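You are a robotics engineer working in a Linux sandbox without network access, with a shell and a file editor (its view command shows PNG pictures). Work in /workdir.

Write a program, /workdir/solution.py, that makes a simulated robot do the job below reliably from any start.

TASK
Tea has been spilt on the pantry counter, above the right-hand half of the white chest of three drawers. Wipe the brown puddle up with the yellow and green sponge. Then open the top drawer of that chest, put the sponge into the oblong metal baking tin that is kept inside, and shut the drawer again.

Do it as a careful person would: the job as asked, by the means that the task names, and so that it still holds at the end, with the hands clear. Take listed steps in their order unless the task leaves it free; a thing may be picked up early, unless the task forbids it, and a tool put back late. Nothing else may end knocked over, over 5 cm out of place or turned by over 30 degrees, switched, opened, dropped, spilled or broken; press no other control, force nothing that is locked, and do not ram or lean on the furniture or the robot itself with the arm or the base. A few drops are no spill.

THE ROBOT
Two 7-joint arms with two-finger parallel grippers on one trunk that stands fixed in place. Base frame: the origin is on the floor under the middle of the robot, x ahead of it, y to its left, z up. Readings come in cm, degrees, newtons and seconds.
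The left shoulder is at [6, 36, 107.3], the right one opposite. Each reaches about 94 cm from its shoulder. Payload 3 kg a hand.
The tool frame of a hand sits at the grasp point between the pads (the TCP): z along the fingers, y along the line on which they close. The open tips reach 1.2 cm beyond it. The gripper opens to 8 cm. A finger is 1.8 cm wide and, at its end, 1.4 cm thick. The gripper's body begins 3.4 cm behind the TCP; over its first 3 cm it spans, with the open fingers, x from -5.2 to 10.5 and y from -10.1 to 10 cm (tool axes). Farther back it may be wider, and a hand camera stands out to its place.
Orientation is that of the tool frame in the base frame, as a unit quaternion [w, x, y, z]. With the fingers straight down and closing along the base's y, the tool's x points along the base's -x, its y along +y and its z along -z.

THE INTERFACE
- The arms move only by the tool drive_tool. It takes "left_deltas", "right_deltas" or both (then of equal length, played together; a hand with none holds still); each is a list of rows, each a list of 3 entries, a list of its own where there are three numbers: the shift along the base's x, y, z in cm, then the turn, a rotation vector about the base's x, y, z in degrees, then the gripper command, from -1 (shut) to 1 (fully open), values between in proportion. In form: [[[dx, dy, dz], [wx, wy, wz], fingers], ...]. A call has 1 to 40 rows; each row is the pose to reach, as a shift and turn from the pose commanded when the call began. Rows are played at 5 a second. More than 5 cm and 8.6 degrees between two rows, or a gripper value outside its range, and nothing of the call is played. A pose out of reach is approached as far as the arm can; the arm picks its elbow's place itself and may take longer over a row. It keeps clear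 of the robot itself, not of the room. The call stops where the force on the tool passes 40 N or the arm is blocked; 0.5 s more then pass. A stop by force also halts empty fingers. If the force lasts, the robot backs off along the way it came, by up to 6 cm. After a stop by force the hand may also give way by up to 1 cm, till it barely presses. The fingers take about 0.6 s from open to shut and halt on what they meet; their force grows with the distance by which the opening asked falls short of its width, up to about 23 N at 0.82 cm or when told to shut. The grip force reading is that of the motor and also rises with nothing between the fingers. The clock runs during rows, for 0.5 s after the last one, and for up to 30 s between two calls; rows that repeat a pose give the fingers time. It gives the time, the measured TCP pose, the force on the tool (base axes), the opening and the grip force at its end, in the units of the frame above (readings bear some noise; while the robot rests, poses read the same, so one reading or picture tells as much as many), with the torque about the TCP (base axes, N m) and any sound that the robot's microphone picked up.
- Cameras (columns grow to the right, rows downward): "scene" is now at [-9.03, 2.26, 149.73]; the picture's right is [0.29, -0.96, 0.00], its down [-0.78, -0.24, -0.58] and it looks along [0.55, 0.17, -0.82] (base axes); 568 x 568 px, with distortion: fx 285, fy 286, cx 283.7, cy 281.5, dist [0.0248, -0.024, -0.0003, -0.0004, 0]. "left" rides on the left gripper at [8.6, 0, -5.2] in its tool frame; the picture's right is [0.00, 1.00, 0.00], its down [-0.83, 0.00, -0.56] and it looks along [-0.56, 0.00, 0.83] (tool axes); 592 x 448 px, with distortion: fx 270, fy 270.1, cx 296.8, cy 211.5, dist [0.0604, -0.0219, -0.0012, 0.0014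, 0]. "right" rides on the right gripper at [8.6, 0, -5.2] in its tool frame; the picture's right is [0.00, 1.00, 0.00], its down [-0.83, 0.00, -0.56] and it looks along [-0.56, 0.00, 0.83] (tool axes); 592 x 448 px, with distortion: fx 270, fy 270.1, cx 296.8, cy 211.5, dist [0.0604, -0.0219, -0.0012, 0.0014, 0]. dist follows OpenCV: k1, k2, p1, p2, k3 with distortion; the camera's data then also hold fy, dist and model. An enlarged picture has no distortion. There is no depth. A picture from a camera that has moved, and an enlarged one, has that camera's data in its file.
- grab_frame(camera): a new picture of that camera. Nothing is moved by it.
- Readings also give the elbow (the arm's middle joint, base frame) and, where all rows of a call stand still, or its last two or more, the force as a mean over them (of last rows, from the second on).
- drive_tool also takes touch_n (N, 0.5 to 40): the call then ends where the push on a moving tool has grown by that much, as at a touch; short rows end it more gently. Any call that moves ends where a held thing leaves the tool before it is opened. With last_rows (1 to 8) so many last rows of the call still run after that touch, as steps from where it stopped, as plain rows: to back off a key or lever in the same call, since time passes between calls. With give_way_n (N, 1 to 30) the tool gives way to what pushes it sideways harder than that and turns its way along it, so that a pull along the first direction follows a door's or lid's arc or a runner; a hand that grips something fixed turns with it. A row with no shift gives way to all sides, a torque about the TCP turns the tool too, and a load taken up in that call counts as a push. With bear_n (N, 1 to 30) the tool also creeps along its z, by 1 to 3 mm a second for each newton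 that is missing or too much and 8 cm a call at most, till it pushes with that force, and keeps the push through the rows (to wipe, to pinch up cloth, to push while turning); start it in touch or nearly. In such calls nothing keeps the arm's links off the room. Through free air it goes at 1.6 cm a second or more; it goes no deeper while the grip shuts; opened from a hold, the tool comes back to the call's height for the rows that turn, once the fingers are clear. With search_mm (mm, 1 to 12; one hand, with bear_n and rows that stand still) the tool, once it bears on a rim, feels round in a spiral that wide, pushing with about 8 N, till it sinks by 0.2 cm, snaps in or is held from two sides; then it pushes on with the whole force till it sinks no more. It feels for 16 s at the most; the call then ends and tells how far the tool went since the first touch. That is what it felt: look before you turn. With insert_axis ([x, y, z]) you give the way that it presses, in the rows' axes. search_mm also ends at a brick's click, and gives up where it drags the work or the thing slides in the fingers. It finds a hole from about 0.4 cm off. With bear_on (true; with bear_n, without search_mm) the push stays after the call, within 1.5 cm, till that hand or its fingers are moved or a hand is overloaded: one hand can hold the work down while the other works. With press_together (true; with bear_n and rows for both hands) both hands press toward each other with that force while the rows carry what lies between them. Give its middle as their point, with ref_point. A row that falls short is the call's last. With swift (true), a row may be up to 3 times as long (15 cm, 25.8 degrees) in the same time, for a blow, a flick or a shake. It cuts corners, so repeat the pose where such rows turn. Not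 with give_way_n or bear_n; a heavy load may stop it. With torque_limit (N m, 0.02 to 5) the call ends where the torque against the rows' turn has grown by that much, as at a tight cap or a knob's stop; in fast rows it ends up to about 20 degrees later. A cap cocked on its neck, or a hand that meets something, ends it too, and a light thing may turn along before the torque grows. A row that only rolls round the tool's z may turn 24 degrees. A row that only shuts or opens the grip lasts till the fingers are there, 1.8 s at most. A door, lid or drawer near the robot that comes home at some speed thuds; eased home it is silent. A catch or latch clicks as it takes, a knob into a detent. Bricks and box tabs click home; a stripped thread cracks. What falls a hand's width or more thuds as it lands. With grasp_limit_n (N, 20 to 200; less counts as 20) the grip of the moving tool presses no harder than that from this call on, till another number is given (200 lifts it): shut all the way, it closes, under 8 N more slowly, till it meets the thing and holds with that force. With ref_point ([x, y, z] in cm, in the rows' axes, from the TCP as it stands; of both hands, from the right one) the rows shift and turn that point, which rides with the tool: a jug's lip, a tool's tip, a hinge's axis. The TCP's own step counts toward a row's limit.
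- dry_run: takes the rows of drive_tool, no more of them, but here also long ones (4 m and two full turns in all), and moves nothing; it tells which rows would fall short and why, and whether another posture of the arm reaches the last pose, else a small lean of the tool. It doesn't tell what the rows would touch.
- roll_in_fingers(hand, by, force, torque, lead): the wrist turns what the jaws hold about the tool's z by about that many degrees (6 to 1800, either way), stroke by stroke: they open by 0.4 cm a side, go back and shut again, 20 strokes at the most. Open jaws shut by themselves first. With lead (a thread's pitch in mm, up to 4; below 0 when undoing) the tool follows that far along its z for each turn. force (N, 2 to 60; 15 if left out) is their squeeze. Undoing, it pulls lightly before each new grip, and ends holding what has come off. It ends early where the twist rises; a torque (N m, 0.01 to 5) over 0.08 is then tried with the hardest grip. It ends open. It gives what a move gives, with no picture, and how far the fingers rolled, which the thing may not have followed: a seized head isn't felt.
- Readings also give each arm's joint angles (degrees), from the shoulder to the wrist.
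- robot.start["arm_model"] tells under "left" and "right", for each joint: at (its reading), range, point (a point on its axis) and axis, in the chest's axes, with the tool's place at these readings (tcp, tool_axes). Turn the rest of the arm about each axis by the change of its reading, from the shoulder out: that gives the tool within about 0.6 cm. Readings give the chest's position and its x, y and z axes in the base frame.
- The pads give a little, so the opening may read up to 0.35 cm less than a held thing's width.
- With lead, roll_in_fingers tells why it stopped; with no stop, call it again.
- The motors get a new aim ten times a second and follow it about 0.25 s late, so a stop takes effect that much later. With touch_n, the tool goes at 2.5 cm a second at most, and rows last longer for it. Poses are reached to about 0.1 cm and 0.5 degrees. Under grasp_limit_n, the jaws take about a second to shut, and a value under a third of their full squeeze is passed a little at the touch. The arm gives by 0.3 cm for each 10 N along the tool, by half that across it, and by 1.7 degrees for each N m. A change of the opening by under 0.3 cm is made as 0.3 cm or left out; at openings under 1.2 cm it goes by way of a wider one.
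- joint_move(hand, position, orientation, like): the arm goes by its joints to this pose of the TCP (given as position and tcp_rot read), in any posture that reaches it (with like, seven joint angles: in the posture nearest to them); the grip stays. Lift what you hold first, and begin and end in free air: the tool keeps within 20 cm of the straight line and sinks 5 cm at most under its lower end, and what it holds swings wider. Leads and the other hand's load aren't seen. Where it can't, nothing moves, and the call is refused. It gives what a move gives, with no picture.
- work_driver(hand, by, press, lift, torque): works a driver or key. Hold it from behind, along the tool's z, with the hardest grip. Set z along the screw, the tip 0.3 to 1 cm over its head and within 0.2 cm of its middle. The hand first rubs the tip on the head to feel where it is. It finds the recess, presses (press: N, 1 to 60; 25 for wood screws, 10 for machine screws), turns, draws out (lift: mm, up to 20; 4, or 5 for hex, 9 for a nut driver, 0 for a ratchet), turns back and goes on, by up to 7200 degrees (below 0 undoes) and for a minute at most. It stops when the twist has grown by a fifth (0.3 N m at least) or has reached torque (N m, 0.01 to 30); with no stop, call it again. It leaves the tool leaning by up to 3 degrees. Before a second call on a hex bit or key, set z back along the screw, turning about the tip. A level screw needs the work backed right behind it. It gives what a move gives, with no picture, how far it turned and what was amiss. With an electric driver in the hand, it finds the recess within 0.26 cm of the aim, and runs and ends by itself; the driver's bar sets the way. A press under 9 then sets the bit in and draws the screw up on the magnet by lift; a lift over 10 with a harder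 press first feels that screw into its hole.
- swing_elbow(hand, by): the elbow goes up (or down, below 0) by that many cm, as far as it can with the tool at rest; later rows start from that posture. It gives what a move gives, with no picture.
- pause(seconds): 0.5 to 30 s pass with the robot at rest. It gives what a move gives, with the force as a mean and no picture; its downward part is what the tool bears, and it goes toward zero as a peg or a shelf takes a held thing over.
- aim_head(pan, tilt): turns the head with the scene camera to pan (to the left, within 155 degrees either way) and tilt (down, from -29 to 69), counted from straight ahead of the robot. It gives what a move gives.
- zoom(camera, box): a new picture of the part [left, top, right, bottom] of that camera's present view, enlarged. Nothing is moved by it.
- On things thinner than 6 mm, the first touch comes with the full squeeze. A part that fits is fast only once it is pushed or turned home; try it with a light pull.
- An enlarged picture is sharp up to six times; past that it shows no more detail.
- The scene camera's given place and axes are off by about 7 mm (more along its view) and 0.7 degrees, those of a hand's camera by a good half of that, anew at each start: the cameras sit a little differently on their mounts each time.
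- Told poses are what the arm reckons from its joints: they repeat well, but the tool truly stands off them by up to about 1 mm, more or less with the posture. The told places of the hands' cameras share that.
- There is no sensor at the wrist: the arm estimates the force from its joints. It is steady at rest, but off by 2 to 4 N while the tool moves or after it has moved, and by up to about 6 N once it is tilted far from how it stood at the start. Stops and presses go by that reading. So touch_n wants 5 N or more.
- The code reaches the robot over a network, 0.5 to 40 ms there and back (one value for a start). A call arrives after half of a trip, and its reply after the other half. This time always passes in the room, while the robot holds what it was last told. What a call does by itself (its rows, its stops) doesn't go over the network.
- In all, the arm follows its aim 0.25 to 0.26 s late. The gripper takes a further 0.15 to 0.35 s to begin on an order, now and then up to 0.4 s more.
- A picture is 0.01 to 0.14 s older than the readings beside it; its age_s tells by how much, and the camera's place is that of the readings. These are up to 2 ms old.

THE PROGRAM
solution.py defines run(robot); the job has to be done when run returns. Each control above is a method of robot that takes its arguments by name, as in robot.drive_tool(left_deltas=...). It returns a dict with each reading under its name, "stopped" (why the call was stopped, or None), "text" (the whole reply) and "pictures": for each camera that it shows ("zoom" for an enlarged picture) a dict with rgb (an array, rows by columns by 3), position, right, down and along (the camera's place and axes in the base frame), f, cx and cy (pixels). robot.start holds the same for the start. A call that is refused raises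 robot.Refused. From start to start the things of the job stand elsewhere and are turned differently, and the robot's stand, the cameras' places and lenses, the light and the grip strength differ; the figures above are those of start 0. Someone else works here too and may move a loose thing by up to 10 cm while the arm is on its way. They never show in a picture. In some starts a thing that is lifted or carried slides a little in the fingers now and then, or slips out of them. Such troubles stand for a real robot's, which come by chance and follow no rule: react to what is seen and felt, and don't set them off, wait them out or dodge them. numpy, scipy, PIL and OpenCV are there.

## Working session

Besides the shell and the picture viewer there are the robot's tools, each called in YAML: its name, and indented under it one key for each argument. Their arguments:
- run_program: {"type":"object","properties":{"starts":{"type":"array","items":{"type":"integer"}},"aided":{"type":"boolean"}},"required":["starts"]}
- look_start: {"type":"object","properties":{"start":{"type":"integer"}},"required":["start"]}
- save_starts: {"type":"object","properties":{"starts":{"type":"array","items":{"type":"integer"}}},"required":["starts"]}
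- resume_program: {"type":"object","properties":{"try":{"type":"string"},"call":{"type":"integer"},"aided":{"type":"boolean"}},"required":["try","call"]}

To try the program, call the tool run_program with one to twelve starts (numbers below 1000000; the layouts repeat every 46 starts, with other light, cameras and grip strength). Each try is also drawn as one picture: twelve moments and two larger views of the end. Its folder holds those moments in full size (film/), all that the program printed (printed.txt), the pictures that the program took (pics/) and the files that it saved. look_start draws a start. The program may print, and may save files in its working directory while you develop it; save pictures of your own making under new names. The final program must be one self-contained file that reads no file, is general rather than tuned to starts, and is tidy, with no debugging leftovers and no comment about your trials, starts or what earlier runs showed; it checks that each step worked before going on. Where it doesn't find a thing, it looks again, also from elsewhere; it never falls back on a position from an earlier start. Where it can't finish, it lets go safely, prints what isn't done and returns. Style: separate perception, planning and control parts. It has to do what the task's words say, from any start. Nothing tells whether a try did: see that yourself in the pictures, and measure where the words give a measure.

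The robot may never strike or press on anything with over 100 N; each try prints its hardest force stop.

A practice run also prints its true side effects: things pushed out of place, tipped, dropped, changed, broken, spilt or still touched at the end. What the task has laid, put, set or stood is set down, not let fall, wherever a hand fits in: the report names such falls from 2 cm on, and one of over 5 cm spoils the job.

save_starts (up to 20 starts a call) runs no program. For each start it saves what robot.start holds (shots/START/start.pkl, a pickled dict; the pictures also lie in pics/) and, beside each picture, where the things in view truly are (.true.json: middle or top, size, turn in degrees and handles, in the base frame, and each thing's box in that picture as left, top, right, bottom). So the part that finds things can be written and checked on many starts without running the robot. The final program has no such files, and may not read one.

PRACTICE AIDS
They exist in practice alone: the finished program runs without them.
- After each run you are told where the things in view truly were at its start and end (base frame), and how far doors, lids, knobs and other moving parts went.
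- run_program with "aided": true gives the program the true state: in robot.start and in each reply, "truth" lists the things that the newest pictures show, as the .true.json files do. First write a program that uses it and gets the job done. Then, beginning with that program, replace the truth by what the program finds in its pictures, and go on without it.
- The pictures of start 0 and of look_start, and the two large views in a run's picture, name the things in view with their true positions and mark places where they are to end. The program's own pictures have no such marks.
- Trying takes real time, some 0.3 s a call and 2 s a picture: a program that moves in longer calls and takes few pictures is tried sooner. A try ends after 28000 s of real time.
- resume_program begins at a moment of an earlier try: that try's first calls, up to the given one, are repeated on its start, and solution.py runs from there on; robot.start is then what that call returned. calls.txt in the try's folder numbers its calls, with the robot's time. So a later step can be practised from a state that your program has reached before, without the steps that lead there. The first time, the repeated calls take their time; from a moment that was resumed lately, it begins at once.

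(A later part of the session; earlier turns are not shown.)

```bash
cd /workdir; wc -l src/*.py; cat src/a_head.py src/b_see.py
```

```text
   94 src/a_head.py
  129 src/b_see.py
  104 src/c_see.py
  242 src/d_model.py
  132 src/e_search.py
  164 src/f_motions.py
  126 src/g_control.py
  334 src/h_job.py
   50 src/z_dev.py
 1375 total
"""Wipe up the tea, put the sponge into the baking tin in the top drawer and shut the drawer.

Lengths are in cm, angles in degrees, poses are 4 x 4 matrices. Unless a name says otherwise they
are in the chest's frame, which is found in the pictures: its origin lies on the floor midway under
the top drawer's two handles, n runs into the chest, l to the left and z up.
"""
from collections import namedtuple
from functools import partial
from itertools import product

import cv2
import numpy as np
from scipy.spatial.transform import Rotation

# ------------------------------------------------------------------------------------------------
# Build of the furniture and sizes of the things
# ------------------------------------------------------------------------------------------------
COUNTER_Z, COUNTER_EDGE = 87.5, 2.65
FRONT_FACE, FRONT_BACK, FRONT_TOP, FRONT_HALF = 2.7, 4.6, 79.0, 36.5
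DRAWER_FLOOR, DRAWER_HALF, DRAWER_TRAVEL = 61.4, 33.5, 29.0
SLIT_N, SLIT_Z, SLIT_HALF = 4.75, 79.5, 35.0
HANDLE_L, HANDLE_Z = 20.3, 70.2
SPONGE = np.array([9.0, 6.2, 3.2])
TIN, TIN_WALL = np.array([22.0, 11.0, 6.0]), 0.3


class Failure(Exception):
    """A step cannot be finished."""


# ------------------------------------------------------------------------------------------------
# Geometry
# ------------------------------------------------------------------------------------------------
def turn(axis, degrees):
    """Rotation matrices about 'x', 'y' or 'z'."""
    vectors = np.multiply.outer(degrees, np.eye(3)['xyz'.index(axis)])
    return Rotation.from_rotvec(vectors, degrees=True).as_matrix()


def pose(position, rotation=np.eye(3)):
    position, rotation = np.asarray(position, float), np.asarray(rotation, float)
    result = np.zeros(np.broadcast_shapes(position.shape[:-1], rotation.shape[:-2]) + (4, 4))
    result[..., :3, :3], result[..., :3, 3], result[..., 3, 3] = rotation, position, 1
    return result


def place_of(poses):
    return poses[..., :3, 3]


def axes_of(poses):
    return poses[..., :3, :3]


def shifted(poses, shift):
    return pose(place_of(poses) + shift, axes_of(poses))


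def apply(frame, points):
    return np.asarray(points, float) @ axes_of(frame).T + place_of(frame)


def grid(*axes):
    """All combinations of the axes' values, with the coordinates in the last dimension."""
    return np.stack(np.meshgrid(*axes, indexing='ij'), -1).astype(float)


def difference(start, end):
    """Shift and rotation vector that lead from one pose to another."""
    relative = axes_of(end) @ np.swapaxes(axes_of(start), -1, -2)
    spin = Rotation.from_matrix(relative.reshape(-1, 3, 3)).as_rotvec(degrees=True)
    return place_of(end) - place_of(start), spin.reshape(relative.shape[:-1])


def interpolate(corners, step, angle):
    """Poses along straight legs through corners (..., k, 4, 4), and the indices of those at corners."""
    poses, ends = [corners[..., 0, :, :]], [0]
    for leg in range(corners.shape[-3] - 1):
        start = corners[..., leg, :, :]
        shift, spin = difference(start, corners[..., leg + 1, :, :])
        count = int(np.ceil(max(np.linalg.norm(shift, axis=-1).max() / step,
                                np.linalg.norm(spin, axis=-1).max() / angle, 1)))
        for part in np.arange(1, count + 1) / count:
            rotation = Rotation.from_rotvec(spin * part, degrees=True).as_matrix()
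            poses.append(pose(place_of(start) + shift * part, rotation @ axes_of(start)))
        ends.append(len(poses) - 1)
    return np.stack(poses, -3), ends


def tool_axes(yaw=0.0, pitch=0.0, roll=0.0):
    """Fingers down; pitch points them along the heading yaw, roll to the left of it."""
    return turn('z', yaw) @ turn('y', -np.asarray(pitch)) @ turn('x', roll) @ np.diag([-1., 1, -1])


# ------------------------------------------------------------------------------------------------
# Perception
# ------------------------------------------------------------------------------------------------
Sponge = namedtuple('Sponge', 'pose size')


class View:
    """A white-balanced picture, with its camera's pose in a frame of our choice."""

    def __init__(self, picture, frame=np.eye(4)):
        self.picture = picture
        axes = np.transpose([picture['right'], picture['down'], picture['along']])
        self.camera = np.linalg.inv(frame) @ pose(picture['position'], axes)
        rgb = picture['rgb'].astype(np.float32) + 1
        level = rgb.mean(2)
        low, high = np.percentile(level, [70, 95])
        white = np.median(rgb[(level >= low) & (level <= high)], 0)
        self.rgb = rgb / white
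        self.grey = self.rgb.mean(2)
        self.blind = np.zeros(level.shape, np.uint8)

    def project(self, points):
        local = apply(np.linalg.inv(self.camera), points)
        flat = local[..., :2] / np.maximum(local[..., 2:], 1e-3)
        flat = np.clip(flat, -1.6, 1.6)
        x, y = flat[..., 0], flat[..., 1]
        k1, k2, p1, p2, k3 = self.picture.get('dist', [0] * 5)
        square = x * x + y * y
        radial = 1 + square * (k1 + square * (k2 + square * k3))
        u = x * radial + 2 * p1 * x * y + p2 * (square + 2 * x * x)
        v = y * radial + 2 * p2 * x * y + p1 * (square + 2 * y * y)
        return np.stack([u * self.picture['f'] + self.picture['cx'],
                         v * self.picture.get('fy', self.picture['f']) + self.picture['cy']], -1)

    def sample(self, image, points, outside=0.0):
        """Values of an image of this view at a two-dimensional array of points."""
        return cv2.remap(image.astype(np.float32), self.project(points).astype(np.float32), None,
                         cv2.INTER_LINEAR, borderValue=[outside] * 3)

    def sees(self, points):
        return self.sample(self.blind, points, outside=1) < 0.01

    def hide(self, outlines):
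        """Mark convex bodies, each given by its corners, as standing in front of the scene."""
        for corners in outlines:
            hull = cv2.convexHull(self.project(corners).astype(np.int32))
            cv2.fillConvexPoly(self.blind, hull, 1)


def level_grid(n_range, l_range, z, step):
    return grid(np.arange(*n_range, step), np.arange(*l_range, step), [z])[:, :, 0]


def mount_error(view):
    """Shift of a hand camera from its told place, from where the open fingers' black pads end.

    The view is in the tool's frame.
    """
    seam = np.vstack([np.linspace([0.95, 4.86, 0.8], [0.95, 4.86, -0.5], 8),
                      np.linspace([0.85, 4.7, -0.63], [-0.5, 4.7, -0.63], 8)])
    grey = cv2.GaussianBlur(view.grey, (0, 0), 1)
    error = np.zeros(3)
    for span, width in (1.2, 0.2), (0.25, 0.08), (0.05, 0.06):
        trials = error + grid(*[np.linspace(-span, span, 13)] * 3).reshape(-1, 1, 3)
        contrast = sum(sign * view.sample(grey, (seam + [0, sign * width, 0]) * [1, side, 1] - trials)
                       for side in (1, -1) for sign in (1, -1)).mean(1)
        error = trials[contrast.argmax(), 0]
    return error


def dark_lines(grey, width):
    """How much darker than its light surroundings each pixel of a narrow line is, from 0 to 1."""
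    around = cv2.morphologyEx(grey, cv2.MORPH_CLOSE, np.ones((width, width), np.uint8))
    return (around - grey) / np.maximum(around, 0.5)


def find_chest(view):
    """The chest's pose in the view's frame, from the long black slit over its top drawer."""
    step, reach = 0.4, 130
    ground = level_grid((-reach, reach), (-reach, reach), SLIT_Z, step)
    lines = view.sample(np.where(view.blind, 0.15, dark_lines(view.grey, 7).clip(0, 0.5)), ground)
    middle = (reach / step, reach / step)
    offsets = np.abs(np.arange(-100, 101) * step)
    slit = offsets < SLIT_HALF - 0.5
    beyond = offsets > SLIT_HALF + 1
    template = (slit / slit.sum() - 0.5 * beyond / beyond.sum())[None].astype(np.float32)
    best, chest = 0.25, None
    for yaw in np.arange(-110, 110.1, 0.5):
        spin = cv2.getRotationMatrix2D(middle, -yaw, 1)
        spin[1, 2] -= (reach + 25) / step
        score = cv2.filter2D(cv2.warpAffine(lines, spin, (len(lines), 200)), -1, template)
        row, column = np.unravel_index(score.argmax(), score.shape)
        if score[row, column] > best:
            best = score[row, column]
            rotation = turn('z', yaw)
            chest = pose(rotation @ [25 + row * step - SLIT_N, column * step - reach, 0], rotation)
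    return chest


def chest_error(view):
    """The chest's true pose in the view's chest frame, from a close look at the slit, or None."""
    strip = level_grid((SLIT_N - 4, SLIT_N + 4), (-41, 41), SLIT_Z, 0.1)
    n, l = strip[:, 0, 0], strip[0, :, 1]
    grey = view.sample(view.grey, strip, outside=1)
    seen = view.sees(strip).all(0)
    depth = 1 - grey / np.maximum(np.percentile(grey, 60, axis=0), 0.1)
    weight = np.clip(depth - 0.55, 0, 1)
    centre = (weight * n[:, None]).sum(0) / (weight.sum(0) + 1e-9)
    used = seen & (depth.max(0) > 0.7)
    for tolerance in 2.0, 0.8, 0.3:
        if used.sum() < 250:
            return None
        line = np.polyfit(l[used], centre[used], 1)
        used = seen & (depth.max(0) > 0.7) & (np.abs(np.polyval(line, l) - centre) < tolerance)
    on_line = np.abs(n[:, None] - np.polyval(line, l)) < 0.25
    profile = (depth * on_line).sum(0) / np.maximum(on_line.sum(0), 1)
    rise = np.convolve(profile, np.r_[np.ones(8), 0, -np.ones(8)] / 8, 'same')
    whole = np.convolve(seen, np.ones(17), 'same') > 16
    ends = []
    for side in 1, -1:
        strength = -side * rise * (whole & (np.abs(l - side * SLIT_HALF) < 4.5))
        if strength.max() > 0.4:
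            ends.append(l[strength.argmax()] - side * SLIT_HALF)
    if not ends:
        return None
    rotation = turn('z', -np.degrees(np.arctan(line[0])))
    return pose([np.polyval(line, np.mean(ends)) - SLIT_N, np.mean(ends), 0], rotation)
```

```bash
cd /workdir; cat src/c_see.py src/d_model.py
```

```text
def coloured(view, hues, least_saturation):
    hue, saturation, value = cv2.split(cv2.cvtColor(cv2.GaussianBlur(view.rgb, (0, 0), 0.7), cv2.COLOR_RGB2HSV))
    return (hue > hues[0]) & (hue < hues[1]) & (saturation > least_saturation) & (value > 0.04)


def without_specks(mask, size):
    disc = cv2.getStructuringElement(cv2.MORPH_ELLIPSE, (size, size))
    return cv2.morphologyEx(mask.astype(np.uint8), cv2.MORPH_OPEN, disc)


def sponge_mask(view):
    """Patches of yellow and green that have some of the scourer's dark green in them."""
    mask = without_specks(coloured(view, (41.5, 150), 0.3), 3)
    mask = cv2.morphologyEx(mask, cv2.MORPH_CLOSE, np.ones((3, 3), np.uint8))
    count, labels = cv2.connectedComponents(mask)
    green = np.bincount(labels[coloured(view, (100, 150), 0.3)], minlength=count)
    keep = (green > 5) & (green > 0.02 * np.bincount(labels.ravel()))
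    keep[0] = False
    return keep[labels]


def find_sponge(view, floor, n_range, l_range):
    """The sponge as it rests on a level surface, on whichever of its sides, or None.

    Its footprint is where both its foot and its top fall within its outline in the picture.
    """
    step = 0.15
    mask = sponge_mask(view)
    ground = level_grid(n_range, l_range, floor, step)
    best, found = 1.3, None
    for size in SPONGE, SPONGE[[0, 2, 1]], SPONGE[[1, 2, 0]]:
        footprint = np.minimum(view.sample(mask, ground + [0, 0, 0.3]),
                               view.sample(mask, ground + [0, 0, size[2] - 0.15])) > 0.5
        for outline in cv2.findContours(without_specks(footprint, 5), cv2.RETR_EXTERNAL, cv2.CHAIN_APPROX_NONE)[0]:
            points = ground[outline[:, 0, 1], outline[:, 0, 0], :2].astype(np.float32)
            middle, sides, yaw = cv2.minAreaRect(points)
            yaw += 90 * (sides[1] > sides[0])
            filled = cv2.contourArea(points) / (sides[0] * sides[1] + 1e-9)
            misfit = np.abs(np.sort(sides)[::-1] - size[:2]).max() + 5 * max(0.88 - filled, 0)
            if misfit < best:
                best, found = misfit, Sponge(pose([*middle, floor + size[2] / 2], turn('z', yaw)), size)
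    return found


def sponge_match(view, sponge):
    """How well the sponge in the picture covers the place given, from 0 to 1."""
    corners = apply(sponge.pose, box_corners(np.zeros(3), sponge.size / 2))
    expected = np.zeros_like(view.blind)
    cv2.fillConvexPoly(expected, cv2.convexHull(view.project(corners).astype(np.int32)), 1)
    expected, seen, free = expected > 0, sponge_mask(view), view.blind == 0
    return (expected & seen & free).sum() / max(((expected | seen) & free).sum(), 1)


def find_tea(view):
    """Points (n, l) of the tea on the counter over the right-hand half of the chest."""
    step = 0.15
    ground = level_grid((COUNTER_EDGE + 0.5, 19), (-FRONT_HALF, 2), COUNTER_Z, step)
    brown = coloured(view, (25, 41.5), 0.3) & (view.grey > 0.2) & (view.blind == 0)
    brown &= cv2.dilate(sponge_mask(view).astype(np.uint8), np.ones((9, 9), np.uint8)) == 0
    wet = without_specks(view.sample(brown, ground) > 0.5, 5) > 0
    return ground[wet, :2]


def drawer_opening(view):
    """How far the top drawer is out, from the light edge of its front before the dark inside."""
    openings = np.arange(-2, DRAWER_TRAVEL + 3, 0.1)
    edge = grid(FRONT_BACK - openings, np.linspace(-31, 31, 63), [FRONT_TOP])[:, :, 0]
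    light = np.minimum(*(view.sample(view.grey, edge - [d, 0, 0]) for d in (0.4, 1.3)))
    dark = view.sample(view.grey, edge + [0.35, 0, 0])
    seen = view.sees(edge)
    contrast = ((light - dark) * seen).sum(1) / np.maximum(seen.sum(1), 20)
    return openings[contrast.argmax()] if contrast.max() > 0.15 else None


def find_tin(view, opening):
    """Pose of the tin's foot, x along its length, or None: a grey oblong with a rim, on brown wood."""
    step, rim = 0.2, DRAWER_FLOOR + TIN[2]
    ground = level_grid((FRONT_BACK - opening - 2, 47 - opening), (-DRAWER_HALF - 4, 8), rim, step)
    eye = place_of(view.camera)

    def passing(z):
        return ground + (eye - ground) * (z - rim) / (eye[2] - rim)
    seen = (view.sees(ground) & (passing(80)[..., 0] < SLIT_N - 0.5) & (passing(84.6)[..., 0] < COUNTER_EDGE - 0.5)
            & (passing(FRONT_TOP)[..., 0] > FRONT_BACK - opening + 0.5)).astype(np.float32)
    rgb = view.sample(cv2.GaussianBlur(view.rgb, (0, 0), 0.8), ground)
    red, _, blue = cv2.split(cv2.GaussianBlur(rgb, (0, 0), 1))
    brown = np.clip((red - blue) / (red + blue + 0.03), 0, 0.3) / 0.3 - 0.5
    light = np.log(rgb[..., 2] + 0.03)
    shine = np.clip(cv2.GaussianBlur(light, (0, 0), 0.7) - cv2.GaussianBlur(light, (0, 0), 2.5), -0.2, 0.2) / 0.2
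    offsets = grid(*[np.arange(-70, 71) * step] * 2)

    def fit(yaw):
        corner = np.abs(offsets @ turn('z', yaw)[:2, :2]) - TIN[:2] / 2 + 1.2
        out = np.linalg.norm(np.maximum(corner, 0), axis=-1) + np.minimum(corner.max(-1), 0) - 1.2
        terms = ((brown, (out > 0.1) & (out < 1.2), 1), (brown, (out < -0.2) & (out > -1.2), -1),
                 (brown, out < -1.2, -0.5), (shine, np.abs(out + 0.1) < 0.15, 1))
        score = sum(cv2.filter2D(image * seen, -1, (weight * band / band.sum()).astype(np.float32),
                                 borderType=cv2.BORDER_CONSTANT) for image, band, weight in terms)
        return score.max(), yaw, ground.reshape(-1, 3)[score.argmax()]
    _, yaw, _ = max(map(fit, range(0, 180, 4)), key=lambda result: result[0])
    score, yaw, middle = max(map(fit, yaw + np.arange(-3, 3.1, 0.75)), key=lambda result: result[0])
    return pose([*middle[:2], DRAWER_FLOOR], turn('z', yaw)) if score > 0.35 else None


# ------------------------------------------------------------------------------------------------
# Planning: the robot's shape and the room to keep clear of
# ------------------------------------------------------------------------------------------------
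Boxes = namedtuple('Boxes', 'frame middle half')
Leg = namedtuple('Leg', 'room width hold touching', defaults=(8.0, None, False))
Hold = namedtuple('Hold', 'pose size')

PLATFORM_FRONT = 16.0
FINGER_PARTS = 6
WRIST_RADIUS = 4.8
BULGE = 0.7


def boxes(spans, frame=np.eye(4)):
    spans = np.array(spans, float)
    return Boxes(frame, spans.mean(2), np.abs(spans[..., 1] - spans[..., 0]) / 2)


def box_corners(middle, half):
    return middle + grid(*[(-1, 1)] * 3).reshape(8, 3) * half


def hand_boxes(width):
    """Fingers, palm, camera and, last, the axis of the wrist, in the tool's frame."""
    fingers = [[(-1, 1), (side * (width / 2 + inner), side * (width / 2 + outer)), depth]
               for inner, outer, depth in ((0, 1.4, (-0.4, 1.2)), (0, 2.1, (-1.2, -0.4)),
                                           (0, 2.6, (-4, -1.2)))
               for side in (1, -1)]
    return boxes(fingers + [[(-1.9, 1.9), (-10.2, 10.2), (-7, -3.6)],
                            [(-3, 3), (-10.2, 10.2), (-14.5, -7)],
                            [(-5.2, 0), (-2.2, 2.2), (-7.6, -3.9)],
                            [(0, 7), (-0.8, 0.8), (-10.5, -6.8)],
                            [(6.8, 10.6), (-1.7, 1.7), (-8.4, -4.2)],
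                            [(0, 0), (0, 0), (-25, -15)]])


def pantry(base, opening=0.0, tin=None):
    """Everything that the arms keep out of, with the drawer drawn out by opening."""
    face, back = FRONT_FACE - opening, FRONT_BACK - opening
    wide, inside = (-FRONT_HALF, FRONT_HALF), (-DRAWER_HALF, DRAWER_HALF)
    furniture = [[(COUNTER_EDGE, 60), (-100, 50), (84.6, COUNTER_Z)],
                 [(SLIT_N, 60), (-100, 50), (80, COUNTER_Z)],
                 [(-1, 60), (-100, 50), (0, 52)],
                 [(FRONT_FACE, 60), (-100, 50), (0, 59)],
                 [(SLIT_N, 60), (35, 50), (0, 85)],
                 [(SLIT_N, 60), (-100, -35), (0, 85)],
                 [(-200, 60), (-100, -39), (0, COUNTER_Z)]]
    drawer = [[(face, back), wide, (59, FRONT_TOP)],
              [(face, 45), inside, (59, DRAWER_FLOOR)],
              [(face, 45), (-4, DRAWER_HALF), (59, 68.7)],
              [(face, 45), (-11, -4), (59, 66.5)]]
    for side in 1, -1:
        drawer += [[(face, 45), (side * DRAWER_HALF, side * 35.2), (59, 78)],
                   [(-0.6 - opening, face), (side * 15.5, side * 25.1), (69.4, 71)]]
    walls = [[(45, 60), (-100, 50), (0, 250)],
             [(-4, 60), (47, 60), (0, 250)],
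             [(-200, -75), (47, 60), (0, 250)],
             [(-200, 45), (-100, -62), (87, 250)]]
    clutter = [[(9, 33.2), (3.8, 39), (87, 93.3)],
               [(15, 22), (-15.4, -12.7), (92.5, 108.5)],
               [(19.8, 37), (-19, -9.5), (87, 112)],
               [(21.5, 35), (-22.7, -5.7), (87, 110)],
               [(21.5, 26), (-6, -2.5), (87, 92.5)],
               [(15, 45), (-65, -33), (87, 116)],
               [(-100, 20), (-100, -49), (87, 130)]]
    trunk = [[(-20, PLATFORM_FRONT), (-50, 50), (69, 74)],
             [(-10, 10), (-10, 10), (0, 70)],
             [(-17, -5), (-6, 6), (70, 160)],
             [(-9, 14), (27, 45), (70, 100)],
             [(-9, 14), (-45, -27), (70, 100)]]
    room = [boxes(trunk, base), boxes(furniture + drawer + walls + clutter)]
    if tin is not None:
        long, short, tall = TIN[0] / 2, TIN[1] / 2, (0, TIN[2])
        room.append(boxes([span for side in (1, -1) for span in (
            [(side * (long - 0.6), side * long), (-short, short), tall],
            [(-long, long), (side * (short - TIN_WALL), side * short), tall])], tin))
    return room


def free_travel(base):
    """How far the drawer can come out before a corner of its front nears the robot's platform."""
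    openings = np.arange(0, DRAWER_TRAVEL + 0.05, 0.1)
    front = grid(FRONT_FACE - openings, np.linspace(-FRONT_HALF, FRONT_HALF, 40), [0])[:, :, 0]
    x, y, _ = np.moveaxis(apply(np.linalg.inv(base), front), -1, 0)
    blocked = ((x < PLATFORM_FRONT + 0.4) & (np.abs(y) < 51)).any(1)
    return openings[~np.maximum.accumulate(blocked)].max(initial=0)


def box_gaps(poses, parts, room, near=8.0):
    """Distance, up to near, of each part that rides on the poses from the room (separating axes)."""
    flat = poses.reshape(-1, 4, 4)
    gaps = np.full((len(flat), len(parts.middle)), near, np.float32)
    for frame, middle, half in room:
        local = (np.linalg.inv(frame) @ flat).astype(np.float32)
        axes = np.swapaxes(axes_of(local), 1, 2)
        centres = parts.middle.astype(np.float32) @ axes + place_of(local)[:, None]
        extents = parts.half.astype(np.float32) @ np.abs(axes)
        lowest, highest = (centres - extents).min((0, 1)), (centres + extents).max((0, 1))
        close = ((middle - half < highest + near) & (middle + half > lowest - near)).all(1)
        for box, size in zip(middle[close].astype(np.float32), half[close].astype(np.float32)):
            apart = np.abs(centres - box) - extents - size
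            gap = np.maximum(np.maximum(apart[..., 0], apart[..., 1]), apart[..., 2])
            i, j = np.nonzero(gap < gaps)
            own, offset, reach = axes[i], centres[i, j] - box, parts.half[j]
            gap = np.maximum(gap[i, j], (np.abs(np.einsum('nij,nj->ni', own, offset)) - reach
                                         - np.abs(own) @ size).max(1))
            for a, b, c in (0, 1, 2), (1, 2, 0), (2, 0, 1):
                across = np.abs(own[:, :, a])
                edge = (np.abs(offset[:, c, None] * own[:, :, b] - offset[:, b, None] * own[:, :, c])
                        - size[b] * np.abs(own[:, :, c]) - size[c] * np.abs(own[:, :, b])
                        - reach[:, [1, 2, 0]] * across[:, [2, 0, 1]]
                        - reach[:, [2, 0, 1]] * across[:, [1, 2, 0]])
                length = np.sqrt(np.maximum(1 - across ** 2, 0))
                gap = np.maximum(gap, np.where(length > 0.05, edge / (length + 1e-6), -99).max(1))
            gaps[i, j] = np.minimum(gaps[i, j], gap)
    return gaps.reshape(poses.shape[:-2] + (-1,))


def hand_gaps(poses, leg):
    """Clearance of each part of the hand and, last, of what it holds."""
    gaps = box_gaps(poses, hand_boxes(leg.width), leg.room)
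    gaps[..., -1] -= WRIST_RADIUS
    load = np.full(gaps.shape[:-1] + (1,), np.inf)
    if leg.hold is not None:
        held = shifted(poses @ np.reshape(leg.hold.pose, (-1, 1, 4, 4)), [0, 0, 1.5 if leg.touching else -BULGE])
        load = box_gaps(held, Boxes(None, np.zeros((1, 3)), leg.hold.size[None] / 2), leg.room)
    elif leg.touching:
        gaps[..., :FINGER_PARTS] = np.inf
    return np.concatenate([gaps, load.reshape(gaps.shape[:-1] + (1,))], -1)


def point_gaps(points, group):
    local = apply(np.linalg.inv(group.frame), points).astype(np.float32)
    gaps = np.full(points.shape[:-1], np.inf, np.float32)
    for middle, half in zip(group.middle.astype(np.float32), group.half.astype(np.float32)):
        outside = np.maximum(np.abs(local - middle) - half, 0)
        gaps = np.minimum(gaps, np.einsum('...i,...i', outside, outside))
    return np.sqrt(gaps)


class Arm:
    """Kinematics of one arm, and its shape as a set of spheres."""
    UPPER, LINKS = 4, 15

    def __init__(self, start, hand, base):
        model = start['arm_model'][hand]
        trunk = base @ pose(start['chest position'], np.transpose(start['chest axes']))
        self.hand = hand
        self.zero = np.array(model['at'])
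        self.low, self.high = np.transpose(model['range'])
        self.points = apply(trunk, model['point'])
        self.axes = np.array(model['axis']) @ axes_of(trunk).T
        self.axes /= np.linalg.norm(self.axes, axis=1, keepdims=True)
        self.tool = trunk @ pose(model['tcp'], np.transpose(model['tool_axes']))
        self.skew = np.cross(np.eye(3), self.axes[:, None])
        _, shoulder, upper, elbow, wrist = self.points[:5]
        mirror = 1 if hand == 'right' else -1
        along, aside = mirror * self.axes[4:6]
        spheres = [(0, shoulder + k * self.axes[1], 6.5) for k in (-6, 6)]
        spheres += [(2, shoulder + k * (upper - shoulder), 6.5) for k in (0.4, 0.7)]
        spheres += [(3, elbow + k * self.axes[3], 6.5) for k in (-5, 5)]
        spheres += [(4, wrist - back * along + out * aside, radius) for back, out, radius in (
            (31, 0, 6.5), (24, 0, 6.2), (18, 4.5, 5.5), (12, 7.5, 4.5), (6, 8, 4.5), (0, 7.5, 5.5))]
        spheres += [(5, wrist, 5.5)] + [(5, apply(self.tool, [0, 0, -h]), 5) for h in (25.3, 19.3)]
        spheres += [(6, apply(self.tool, centre), radius) for centre, radius in (
            ((0, -6.5, -9), 6.5), ((0, 6.5, -9), 6.5), ((8.6, 0, -6), 3), ((0, 0, -2), 5.5))]
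        self.link, self.centres, self.radii = (np.array(column) for column in zip(*spheres))

    def chain(self, joints):
        angles = np.radians(joints - self.zero)[..., None, None]
        turns = np.eye(3) + np.sin(angles) * self.skew + (1 - np.cos(angles)) * (self.skew @ self.skew)
        rotation, shift = np.eye(3), np.zeros(3)
        rotations, shifts = [], []
        for j, point in enumerate(self.points):
            shift = shift + rotation @ point
            rotation = rotation @ turns[..., j, :, :]
            shift = shift - rotation @ point
            rotations.append(rotation)
            shifts.append(shift)
        return np.stack(rotations, -3), np.stack(shifts, -2)

    def forward(self, joints):
        rotations, shifts = self.chain(joints)
        return pose(shifts[..., 6, :], rotations[..., 6, :, :]) @ self.tool

    def spheres(self, joints):
        rotations, shifts = self.chain(joints)
        return (np.einsum('...kij,kj->...ki', rotations[..., self.link, :, :], self.centres)
                + shifts[..., self.link, :])

    def inverse(self, targets, joints, rounds):
        """Postures near the given ones that reach the targets, and by how much each misses."""
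        joints, miss = joints.copy(), np.zeros(len(joints))
        todo = np.arange(len(joints))
        for _ in range(rounds):
            rotations, shifts = self.chain(joints[todo])
            now = pose(shifts[:, 6], rotations[:, 6]) @ self.tool
            shift, spin = difference(now, targets[todo])
            error = np.hstack([shift, 20 * np.radians(spin)])
            miss[todo] = np.abs(error).max(1)
            off = miss[todo] > 0.1
            todo = todo[off]
            if not len(todo):
                break
            axes = np.einsum('nkij,kj->nki', rotations[off], self.axes)
            points = np.einsum('nkij,kj->nki', rotations[off], self.points) + shifts[off]
            motion = np.concatenate([np.cross(axes, place_of(now[off])[:, None] - points), 20 * axes], 2)
            damped = np.swapaxes(motion, 1, 2) @ motion + 2 * np.eye(6)
            step = np.degrees(motion @ np.linalg.solve(damped, error[off, :, None]))[..., 0]
            step *= np.minimum(1, 25 / (np.abs(step).max(1, keepdims=True) + 1e-9))
            joints[todo] = np.clip(joints[todo] + step, self.low, self.high)
        return joints, miss

    def track(self, poses, seeds):
        """Postures along paths of poses, beginning near the seeds, and the worst miss of each path."""
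        steps = [self.inverse(poses[:, 0], seeds, 40)]
        for k in range(1, poses.shape[1]):
            steps.append(self.inverse(poses[:, k], steps[-1][0], 6))
        postures, misses = zip(*steps)
        return np.stack(postures, 1), np.max(misses, 0)

    def stretch(self, poses):
        """Least distance from shoulder to wrist that each pose takes."""
        x, y, z = np.moveaxis(np.einsum('...ji,...j->...i', axes_of(poses),
                                        self.points[1] - place_of(poses)), -1, 0)
        return np.hypot(np.hypot(x, y) - 8.8, z + 21)

    def gaps(self, joints, room, others):
        """Least clearance of the links from the room, the trunk, the other arm and each other."""
        centres = self.spheres(joints)
        trunk, *things = room
        links = slice(self.UPPER, self.LINKS)
        gaps = [point_gaps(centres[..., 2:self.LINKS, :], group) - self.radii[2:self.LINKS]
                for group in things]
        gaps.append(point_gaps(centres[..., links, :], trunk) - self.radii[links])
        for own, far, radii in ((slice(10, None), centres[..., None, :self.UPPER, :], self.radii[:self.UPPER]),
                                (slice(self.UPPER, None), others, self.radii)):
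            apart = np.linalg.norm(centres[..., own, None, :] - far, axis=-1) - radii
            gaps.append(apart.min(-1) - self.radii[own])
        return np.concatenate(gaps, -1).min(-1)
```

```bash
cd /workdir; cat src/e_search.py src/f_motions.py
```

```text
# ------------------------------------------------------------------------------------------------
# Planning: search for hand paths and arm postures
# ------------------------------------------------------------------------------------------------
# A motion is a family of hand paths: ranges of its parameters, and a function that turns arrays of
# them into the paths' corners, the legs between the corners and a list of demerits. The best path
# has the least sum of squared demerits; it is feasible if none of them passes LIMIT.
Motion = namedtuple('Motion', 'ranges build')
Plan = namedtuple('Plan', 'hand corners legs joints cost route', defaults=[None])

LIMIT = 8.0


def shortfall(value, wanted, least):
    """A demerit that is 0 from wanted on and rises, steeply at the end, to LIMIT at least."""
    lack = np.maximum(wanted - value, 0) / (wanted - least)
    return 2 * lack + (LIMIT - 2) * np.maximum(lack - 0.8, 0) / 0.2


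def descend(rate, values, low, high, rounds):
    """Damped Gauss-Newton steps on many sets of values at once; returns them, the best first.

    rate gives the demerits of sets of values, and the values again with their postures made exact.
    """
    count, size = values.shape
    probe, span = 0.015, high - low
    dampings = np.array([3, 20, 100, 600, 4000, 1e12])[:, None, None, None] * np.eye(size)
    for _ in range(rounds):
        inward = np.where(values + probe * span > high, -probe, probe)
        probes = values[:, None] + np.eye(size + 1, size, -1) * (inward * span)[:, None]
        demerits = rate(probes.reshape(-1, size))[0].reshape(count, size + 1, -1)
        slopes = (demerits[:, 1:] - demerits[:, :1]) / inward[..., None]
        downhill = -slopes @ demerits[:, 0, :, None]
        free = ~np.where(downhill[..., 0] > 0, values >= high, values <= low)[..., None]
        slopes, downhill = slopes * free, downhill * free
        steps = np.linalg.solve(slopes @ np.swapaxes(slopes, 1, 2) + dampings, downhill[None])[..., 0]
        demerits, trials = rate(np.clip(values + steps * span, low, high).reshape(-1, size))
        cost = (demerits ** 2).sum(1)
        best = cost.reshape(-1, count).argmin(0) * count + np.arange(count)
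        values = trials[best[np.argsort(cost[best])]]
    return values


class Planner:
    """Finds the best path of a motion that an arm can follow with room to spare."""

    def __init__(self, arms):
        self.arms = arms
        self.random = np.random.default_rng(0)

    @staticmethod
    def trace(motion, values):
        corners, legs, demerits = motion.build(**dict(zip(motion.ranges, values.T)))
        return np.stack(np.broadcast_arrays(*corners), 1), legs, demerits

    def rate(self, arm, motion, values, now=None, others=None):
        """Demerits of each path. With now, its values end in a posture near which the arm begins."""
        corners, legs, demerits = self.trace(motion, values)
        poses, ends = interpolate(corners, 2.5, 10)
        spans = [slice(first, last + 1) for first, last in zip(ends, ends[1:])]
        demerits.append(shortfall(-arm.stretch(poses).max(1), -65, -71.3))
        for span, leg in zip(spans, legs):
            gaps = hand_gaps(poses[:, span], leg).min(1).T
            demerits += [shortfall(gaps[:FINGER_PARTS].min(0), 0.8, -0.1), shortfall(gaps[-1], 1.2, -0.2),
                         *shortfall(gaps[FINGER_PARTS:-1], 1.8, 0.1)]
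        if now is not None:
            track, miss = arm.track(poses, values[:, -7:])
            values = np.hstack([values[:, :-7], track[:, 0]])
            slack = np.minimum(track - arm.low, arm.high - track).min(1)
            demerits += [shortfall(arm.gaps(track[:, span], leg.room, others).min(1), 4, 0.3)
                         for span, leg in zip(spans, legs)]
            demerits += [*shortfall(slack.T, 22, 4), *(track[:, 0] - now).T / 150,
                         shortfall(-miss, -0.15, -0.4).clip(0, 10 * LIMIT),
                         shortfall(-np.abs(np.diff(track, axis=1)).max((1, 2)), -12, -30)]
        return np.stack(np.broadcast_arrays(*demerits), 1), values

    def plan_for(self, hand, motion, now, others, stay=False):
        """The best plan for one hand, or None; with stay, it starts from the present posture."""
        arm = self.arms[hand]
        rate_hand = partial(self.rate, arm, motion)
        rate_arm = partial(rate_hand, now=now, others=others)

        def best(rate, values, count):
            demerits, values = rate(values)
            return values[np.argsort((demerits.clip(-LIMIT, 2 * LIMIT) ** 2).sum(1))[:count]]
        low, high = np.transpose(list(motion.ranges.values())).astype(float)
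        values = best(rate_hand, self.random.uniform(low, high, (60 * len(low), len(low))), 32)
        values = descend(rate_hand, values, low, high, len(low) // 4)
        seeds = 0.7 * self.random.uniform(arm.low, arm.high, (10 * len(values), 7)) + 0.3 * now
        seeds[::1 if stay else 10] = now
        values = best(rate_arm, np.hstack([np.repeat(values, 10, 0), seeds])[::10 if stay else 1], 8)
        low, high = np.r_[low, now if stay else arm.low], np.r_[high, now if stay else arm.high]
        for count in 8, 3:
            values = descend(rate_arm, values[:count], low, high, 4)
        demerits, values = rate_arm(values[:1])
        corners, legs, _ = self.trace(motion, values)
        feasible = np.abs(demerits).max() <= LIMIT
        return Plan(hand, corners[0], legs, values[0, -7:], (demerits ** 2).sum()) if feasible else None

    def route(self, hand, start, goal, leg, others):
        """Postures that lead through free air from start to goal, or None."""
        arm = self.arms[hand]

        def clearance(joints):
            return np.minimum(arm.gaps(joints, leg.room, others), hand_gaps(arm.forward(joints), leg).min(-1))

        at_start, at_goal = clearance(np.array([start, goal]))

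        def free(a, b):
            line = np.linspace(a, b, 40, axis=-2)
            wanted = np.minimum(at_start - 0.3 + np.abs(line - start).max(-1) / 15,
                                at_goal - 0.3 + np.abs(line - goal).max(-1) / 15)
            return (clearance(line) > np.minimum(wanted, 2.5)).all(-1)

        if free(start, goal):
            return [goal]
        for spread in 15, 30, 50:
            vias = np.linspace(start, goal, 1200) + self.random.normal(0, spread, (1200, 7))
            vias = np.clip(vias, arm.low + 5, arm.high - 5)
            vias = vias[clearance(vias) > 3]
            detour = np.linalg.norm(vias - start, axis=1) + np.linalg.norm(vias - goal, axis=1)
            vias = vias[np.argsort(detour)[:400]]
            first, last = free(start, vias), free(vias, goal)
            if (first & last).any():
                return [vias[first & last][0], goal]
            if first.any() and last.any():
                pairs = np.array(list(product(vias[first][:20], vias[last][:20])))
                pairs = pairs[free(pairs[:, 0], pairs[:, 1])]
                if len(pairs):
                    return [*pairs[np.abs(pairs[:, 0] - pairs[:, 1]).sum(1).argmin()], goal]
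        return None


# ------------------------------------------------------------------------------------------------
# Planning: the motions of the job
# ------------------------------------------------------------------------------------------------
CAMERA_PLACE, CAMERA_TILT = np.array([8.6, 0, -5.2]), 34.0
GRIP_WIDTH, RELEASE_WIDTH, HANDLE_WIDTH = 3.0, 7.0, 2.2
UP = np.array([0, 0, 1.0])


def vectors(x, y, z):
    return np.stack(np.broadcast_arrays(x, y, z), -1).astype(float)


def lifted(poses, height):
    return shifted(poses, np.multiply.outer(height, UP))


def backed(poses, distance):
    return poses @ pose([0, 0, -distance])


def tip_reach(axes, width=0.0):
    """How far the fingertips stand out beyond the TCP toward the chest."""
    return np.abs(axes[..., 0, :]) @ [0.9, width / 2 + 1.2, 1.2]


def rest_motion(room, base, hand):
    """Draw the hand back beside the robot, out of the way and out of the head's sight."""
    def build(x, y, z):
        rest = base @ pose(vectors(x, y if hand == 'left' else -y, z), tool_axes())
        return [rest, rest], [Leg(room)], [(x - 33) / 10, (y - 45) / 10, (z - 118) / 10]
    return Motion(dict(x=(28, 48), y=(25, 55), z=(110, 128)), build)


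def look_motion(room, eye, target):
    """Bring a hand's camera near eye, facing target."""
    def build(n, l, z, swing):
        place = eye + vectors(n, l, z)
        sight = target - place
        tilt = np.degrees(np.arctan2(np.hypot(sight[:, 0], sight[:, 1]), -sight[:, 2]))
        axes = tool_axes(np.degrees(np.arctan2(sight[:, 1], sight[:, 0])) + swing, tilt - CAMERA_TILT)
        look = pose(place - axes @ CAMERA_PLACE, axes)
        return [look, look], [Leg(room)], [n / 3, l / 6, z / 3, swing / 20]
    return Motion(dict(n=(-4, 4), l=(-10, 10), z=(-3, 6), swing=(-25, 25)), build)


def after_pick(room, sponge, onward, awkward=False):
    """Hover over the sponge, take it across its width, lift it and go on with the onward motion.

    An awkward grip, near one end or slanted, is only good for fetching it out of a tight place.
    """
    def build(end, lean, cant, along, depth, rise, **rest):
        facing = sponge.pose @ pose([0, 0, 0], turn('z', 180.0 * (end > 0)))
        spot = vectors(along, 0, sponge.size[2] / 2 - depth)
        grasp = facing @ pose(spot, tool_axes(0, lean, cant))
        hold = Hold(np.linalg.inv(pose(spot, tool_axes(0, lean))), sponge.size)
        corners, legs, demerits = onward.build(lifted(grasp, rise), hold, **rest)
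        approach = Leg(room, sponge.size[1] + (1.0 if awkward else 1.8))
        return ([lifted(grasp, 7), grasp] + corners, [approach, Leg(room, GRIP_WIDTH, hold, True)] + legs,
                demerits + [cant / 4, along / 1.2, 3 * (depth - 0.9), (rise - 3) / 5])
    ranges = dict(end=(-1, 1), lean=(-10, 32), cant=(-10, 10), along=(-1.5, 1.5), depth=(0.5, 1.2), rise=(2, 8))
    if awkward:
        ranges.update(lean=(-25, 40), cant=(-22, 22), along=(-3.3, 3.3))
    return Motion(ranges | onward.ranges, build)


def in_hand(start, hold, onward):
    """The onward motion for a sponge that is already held."""
    return Motion(onward.ranges, lambda **values: onward.build(start, hold, **values))


def over_counter(start, hold, goal, via_n, via_l):
    """Corners that carry the held sponge level from start to above goal, turning on the last leg."""
    middle = place_of(start @ hold.pose)
    via = shifted(start, vectors(via_n - middle[..., 0], via_l - middle[..., 1], 0))
    return [start, via, lifted(goal, 2.0)]


def set_down_motion(room):
    """Lay the sponge at the front of the counter, end-on, where either hand can take it."""
    def build(start, hold, via_n, via_l, n, l, yaw):
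        rest = pose(vectors(n, l, COUNTER_Z + hold.size[2] / 2), turn('z', yaw)) @ np.linalg.inv(hold.pose)
        corners = over_counter(start, hold, rest, via_n, via_l) + [rest, lifted(rest, 7)]
        legs = [Leg(room, GRIP_WIDTH, hold)] * 2 + [Leg(room, GRIP_WIDTH, hold, True), Leg(room)]
        return corners, legs, [n - 8, (l + 6.5) / 2, yaw / 10, (via_n - n) / 8, (via_l - l) / 15]
    return Motion(dict(via_n=(5, 12), via_l=(-20, -3), n=(7, 10), l=(-9, -3), yaw=(-25, 25)), build)


def wipe_motion(room, tea):
    """Rub the sponge to and fro, sideways, over the points of the tea."""
    def build(start, hold, via_n, via_l, heading, tip, bank):
        axes = turn('z', heading)
        local = np.einsum('pj,njk->npk', tea, axes[:, :2, :2])
        (near, right), (far, left) = local.min(1).T, local.max(1).T
        inset = hold.size[0] / 2 - 1.2
        far = np.maximum(far - inset, (near + far) / 2 - 1)
        near = np.minimum(near + inset, far)
        grip = pose([0, 0, 0], axes @ turn('y', tip) @ turn('x', bank)) @ np.linalg.inv(hold.pose)
        strokes = [shifted(grip, (axes @ vectors(u, v, COUNTER_Z + hold.size[2] / 2)[..., None])[..., 0])
                   for u, v in ((near, left + 2), (near, right), (far, right), (far, left + 2), (near, left + 2))]
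        corners = over_counter(start, hold, strokes[0], via_n, via_l) + strokes + [lifted(strokes[-1], 2.5)]
        legs = [Leg(room, GRIP_WIDTH, hold)] * 2 + [Leg(room, GRIP_WIDTH, hold, True)] * (len(strokes) + 1)
        return corners, legs, [tip / 2, bank / 2, (via_n - 8) / 6, (via_l + 8) / 20]
    return Motion(dict(via_n=(5, 12), via_l=(-20, -3), heading=(-60, 60), tip=(-4, 4), bank=(-5, 5)), build)


def stow_motion(room, tin):
    """Take the sponge down into the open drawer, lay it into the tin and come back the same way."""
    def build(start, hold, u, v, quarter, skew, nose, bank, drop, climb, back, aside):
        axes = turn('z', 90 * np.round(quarter) + skew) @ turn('y', nose) @ turn('x', bank)
        extent = np.abs(axes) @ hold.size / 2
        final = tin @ pose(vectors(u, v, 0.4 + extent[:, 2] + drop), axes) @ np.linalg.inv(hold.pose)
        over = lifted(final, climb)
        low = shifted(over, vectors(-back, aside, 0))
        high = lifted(low, COUNTER_Z + 1.8 - tin[2, 3] - drop - climb)
        fall = extent[:, 2] + drop - hold.size[2] / 2
        play = TIN[:2] / 2 - TIN_WALL - extent[:, :2] - np.abs(np.c_[u, v])
        demerits = [*shortfall(play.T, 1.4, 0.35), LIMIT * np.maximum(fall - 0.8, 0) / 3.5, shortfall(drop, 0.7, -1),
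                    back / 6, aside / 6, nose / 15, bank / 15]
        carry, empty = Leg(room, GRIP_WIDTH, hold), Leg(room, RELEASE_WIDTH)
        return ([start, high, low, over, final, over, low, high],
                [carry] * 3 + [carry._replace(touching=True)] + [empty] * 3, demerits)
    return Motion(dict(u=(-7.5, 7.5), v=(-2.5, 2.5), quarter=(-0.49, 3.49), skew=(-30, 30), nose=(-25, 25),
                       bank=(-35, 35), drop=(0.2, 4), climb=(3, 9), back=(0, 14), aside=(-3, 10)), build)


def handle_motion(rooms, opening, wanted):
    """Take a handle from the front, with the fingers over and under its bar, and pull."""
    def build(side, wrist, dip, yaw, travel):
        axes = turn('y', dip) @ turn('z', yaw) @ tool_axes(0, 90) @ turn('z', np.where(wrist > 0, 90, -90))
        bar = vectors(-opening, np.where(side > 0, HANDLE_L, -HANDLE_L), HANDLE_Z)
        beyond = (FRONT_FACE - tip_reach(axes, HANDLE_WIDTH)) / axes[:, 0, 2]
        grasp = pose(bar + beyond[:, None] * axes[:, :, 2], axes)
        pulled = shifted(grasp, vectors(-travel, 0, 0))
        legs = [Leg(rooms(opening), HANDLE_WIDTH, touching=True)] * 2 + [Leg(rooms(opening), HANDLE_WIDTH)]
        demerits = [yaw / 15, (dip - 12) / 10, 4 * np.tanh((wanted - opening - travel) / 4)]
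        return [backed(grasp, 6), grasp, pulled, backed(pulled, 4)], legs, demerits
    most = wanted - opening
    return Motion(dict(side=(-1, 1), wrist=(-1, 1), dip=(0, 28), yaw=(-35, 35), travel=(min(most, 9), most)), build)


def hook_motion(rooms, opening, wanted):
    """Reach over the front of the half-open drawer with shut fingers and draw it out."""
    def build(l, heading, pitch):
        hooked = pose(vectors(FRONT_BACK - opening + 2.6, l, FRONT_TOP - 1.2), tool_axes(heading, pitch))
        pulled = shifted(hooked, [opening - wanted - 1.4, 0, 0])
        clear = shifted(pulled, [1.5, 0, 0])
        legs = [Leg(rooms(opening), 0, touching=True), Leg(rooms(0)[:1], 0)] + [Leg(rooms(wanted), 0, touching=True)] * 2
        return [lifted(hooked, 5), hooked, pulled, clear, lifted(clear, 6)], legs, [heading / 20, pitch / 12]
    return Motion(dict(l=(-22, 22), heading=(-30, 30), pitch=(-5, 25)), build)


def shut_motion(rooms, opening):
    """Push the drawer's front home with shut fingers, leaning them to pass under the counter."""
    def build(l, z, heading, first, last):
        def touching(pitch, gap):
            axes = tool_axes(heading, pitch)
            return pose(vectors(FRONT_FACE - gap - tip_reach(axes), l, z), axes)
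        midway = min(opening, 12.0)
        begin, home = touching(first, opening), touching(last, 0)
        ready = shifted(begin, [-2.5, 0, 0])
        corners = [lifted(ready, 4), ready, begin, touching(last, midway), home, shifted(home, [-6, 0, 3])]
        legs = [Leg(rooms(gap), 0, touching=i > 0) for i, gap in enumerate((opening, opening, midway, 0, 0))]
        return corners, legs, [heading / 30, (last - first) / 25, l / 25, (z - 76) / 2]
    return Motion(dict(l=(-30, 30), z=(74, 77), heading=(-45, 45), first=(0, 70), last=(40, 75)), build)
```

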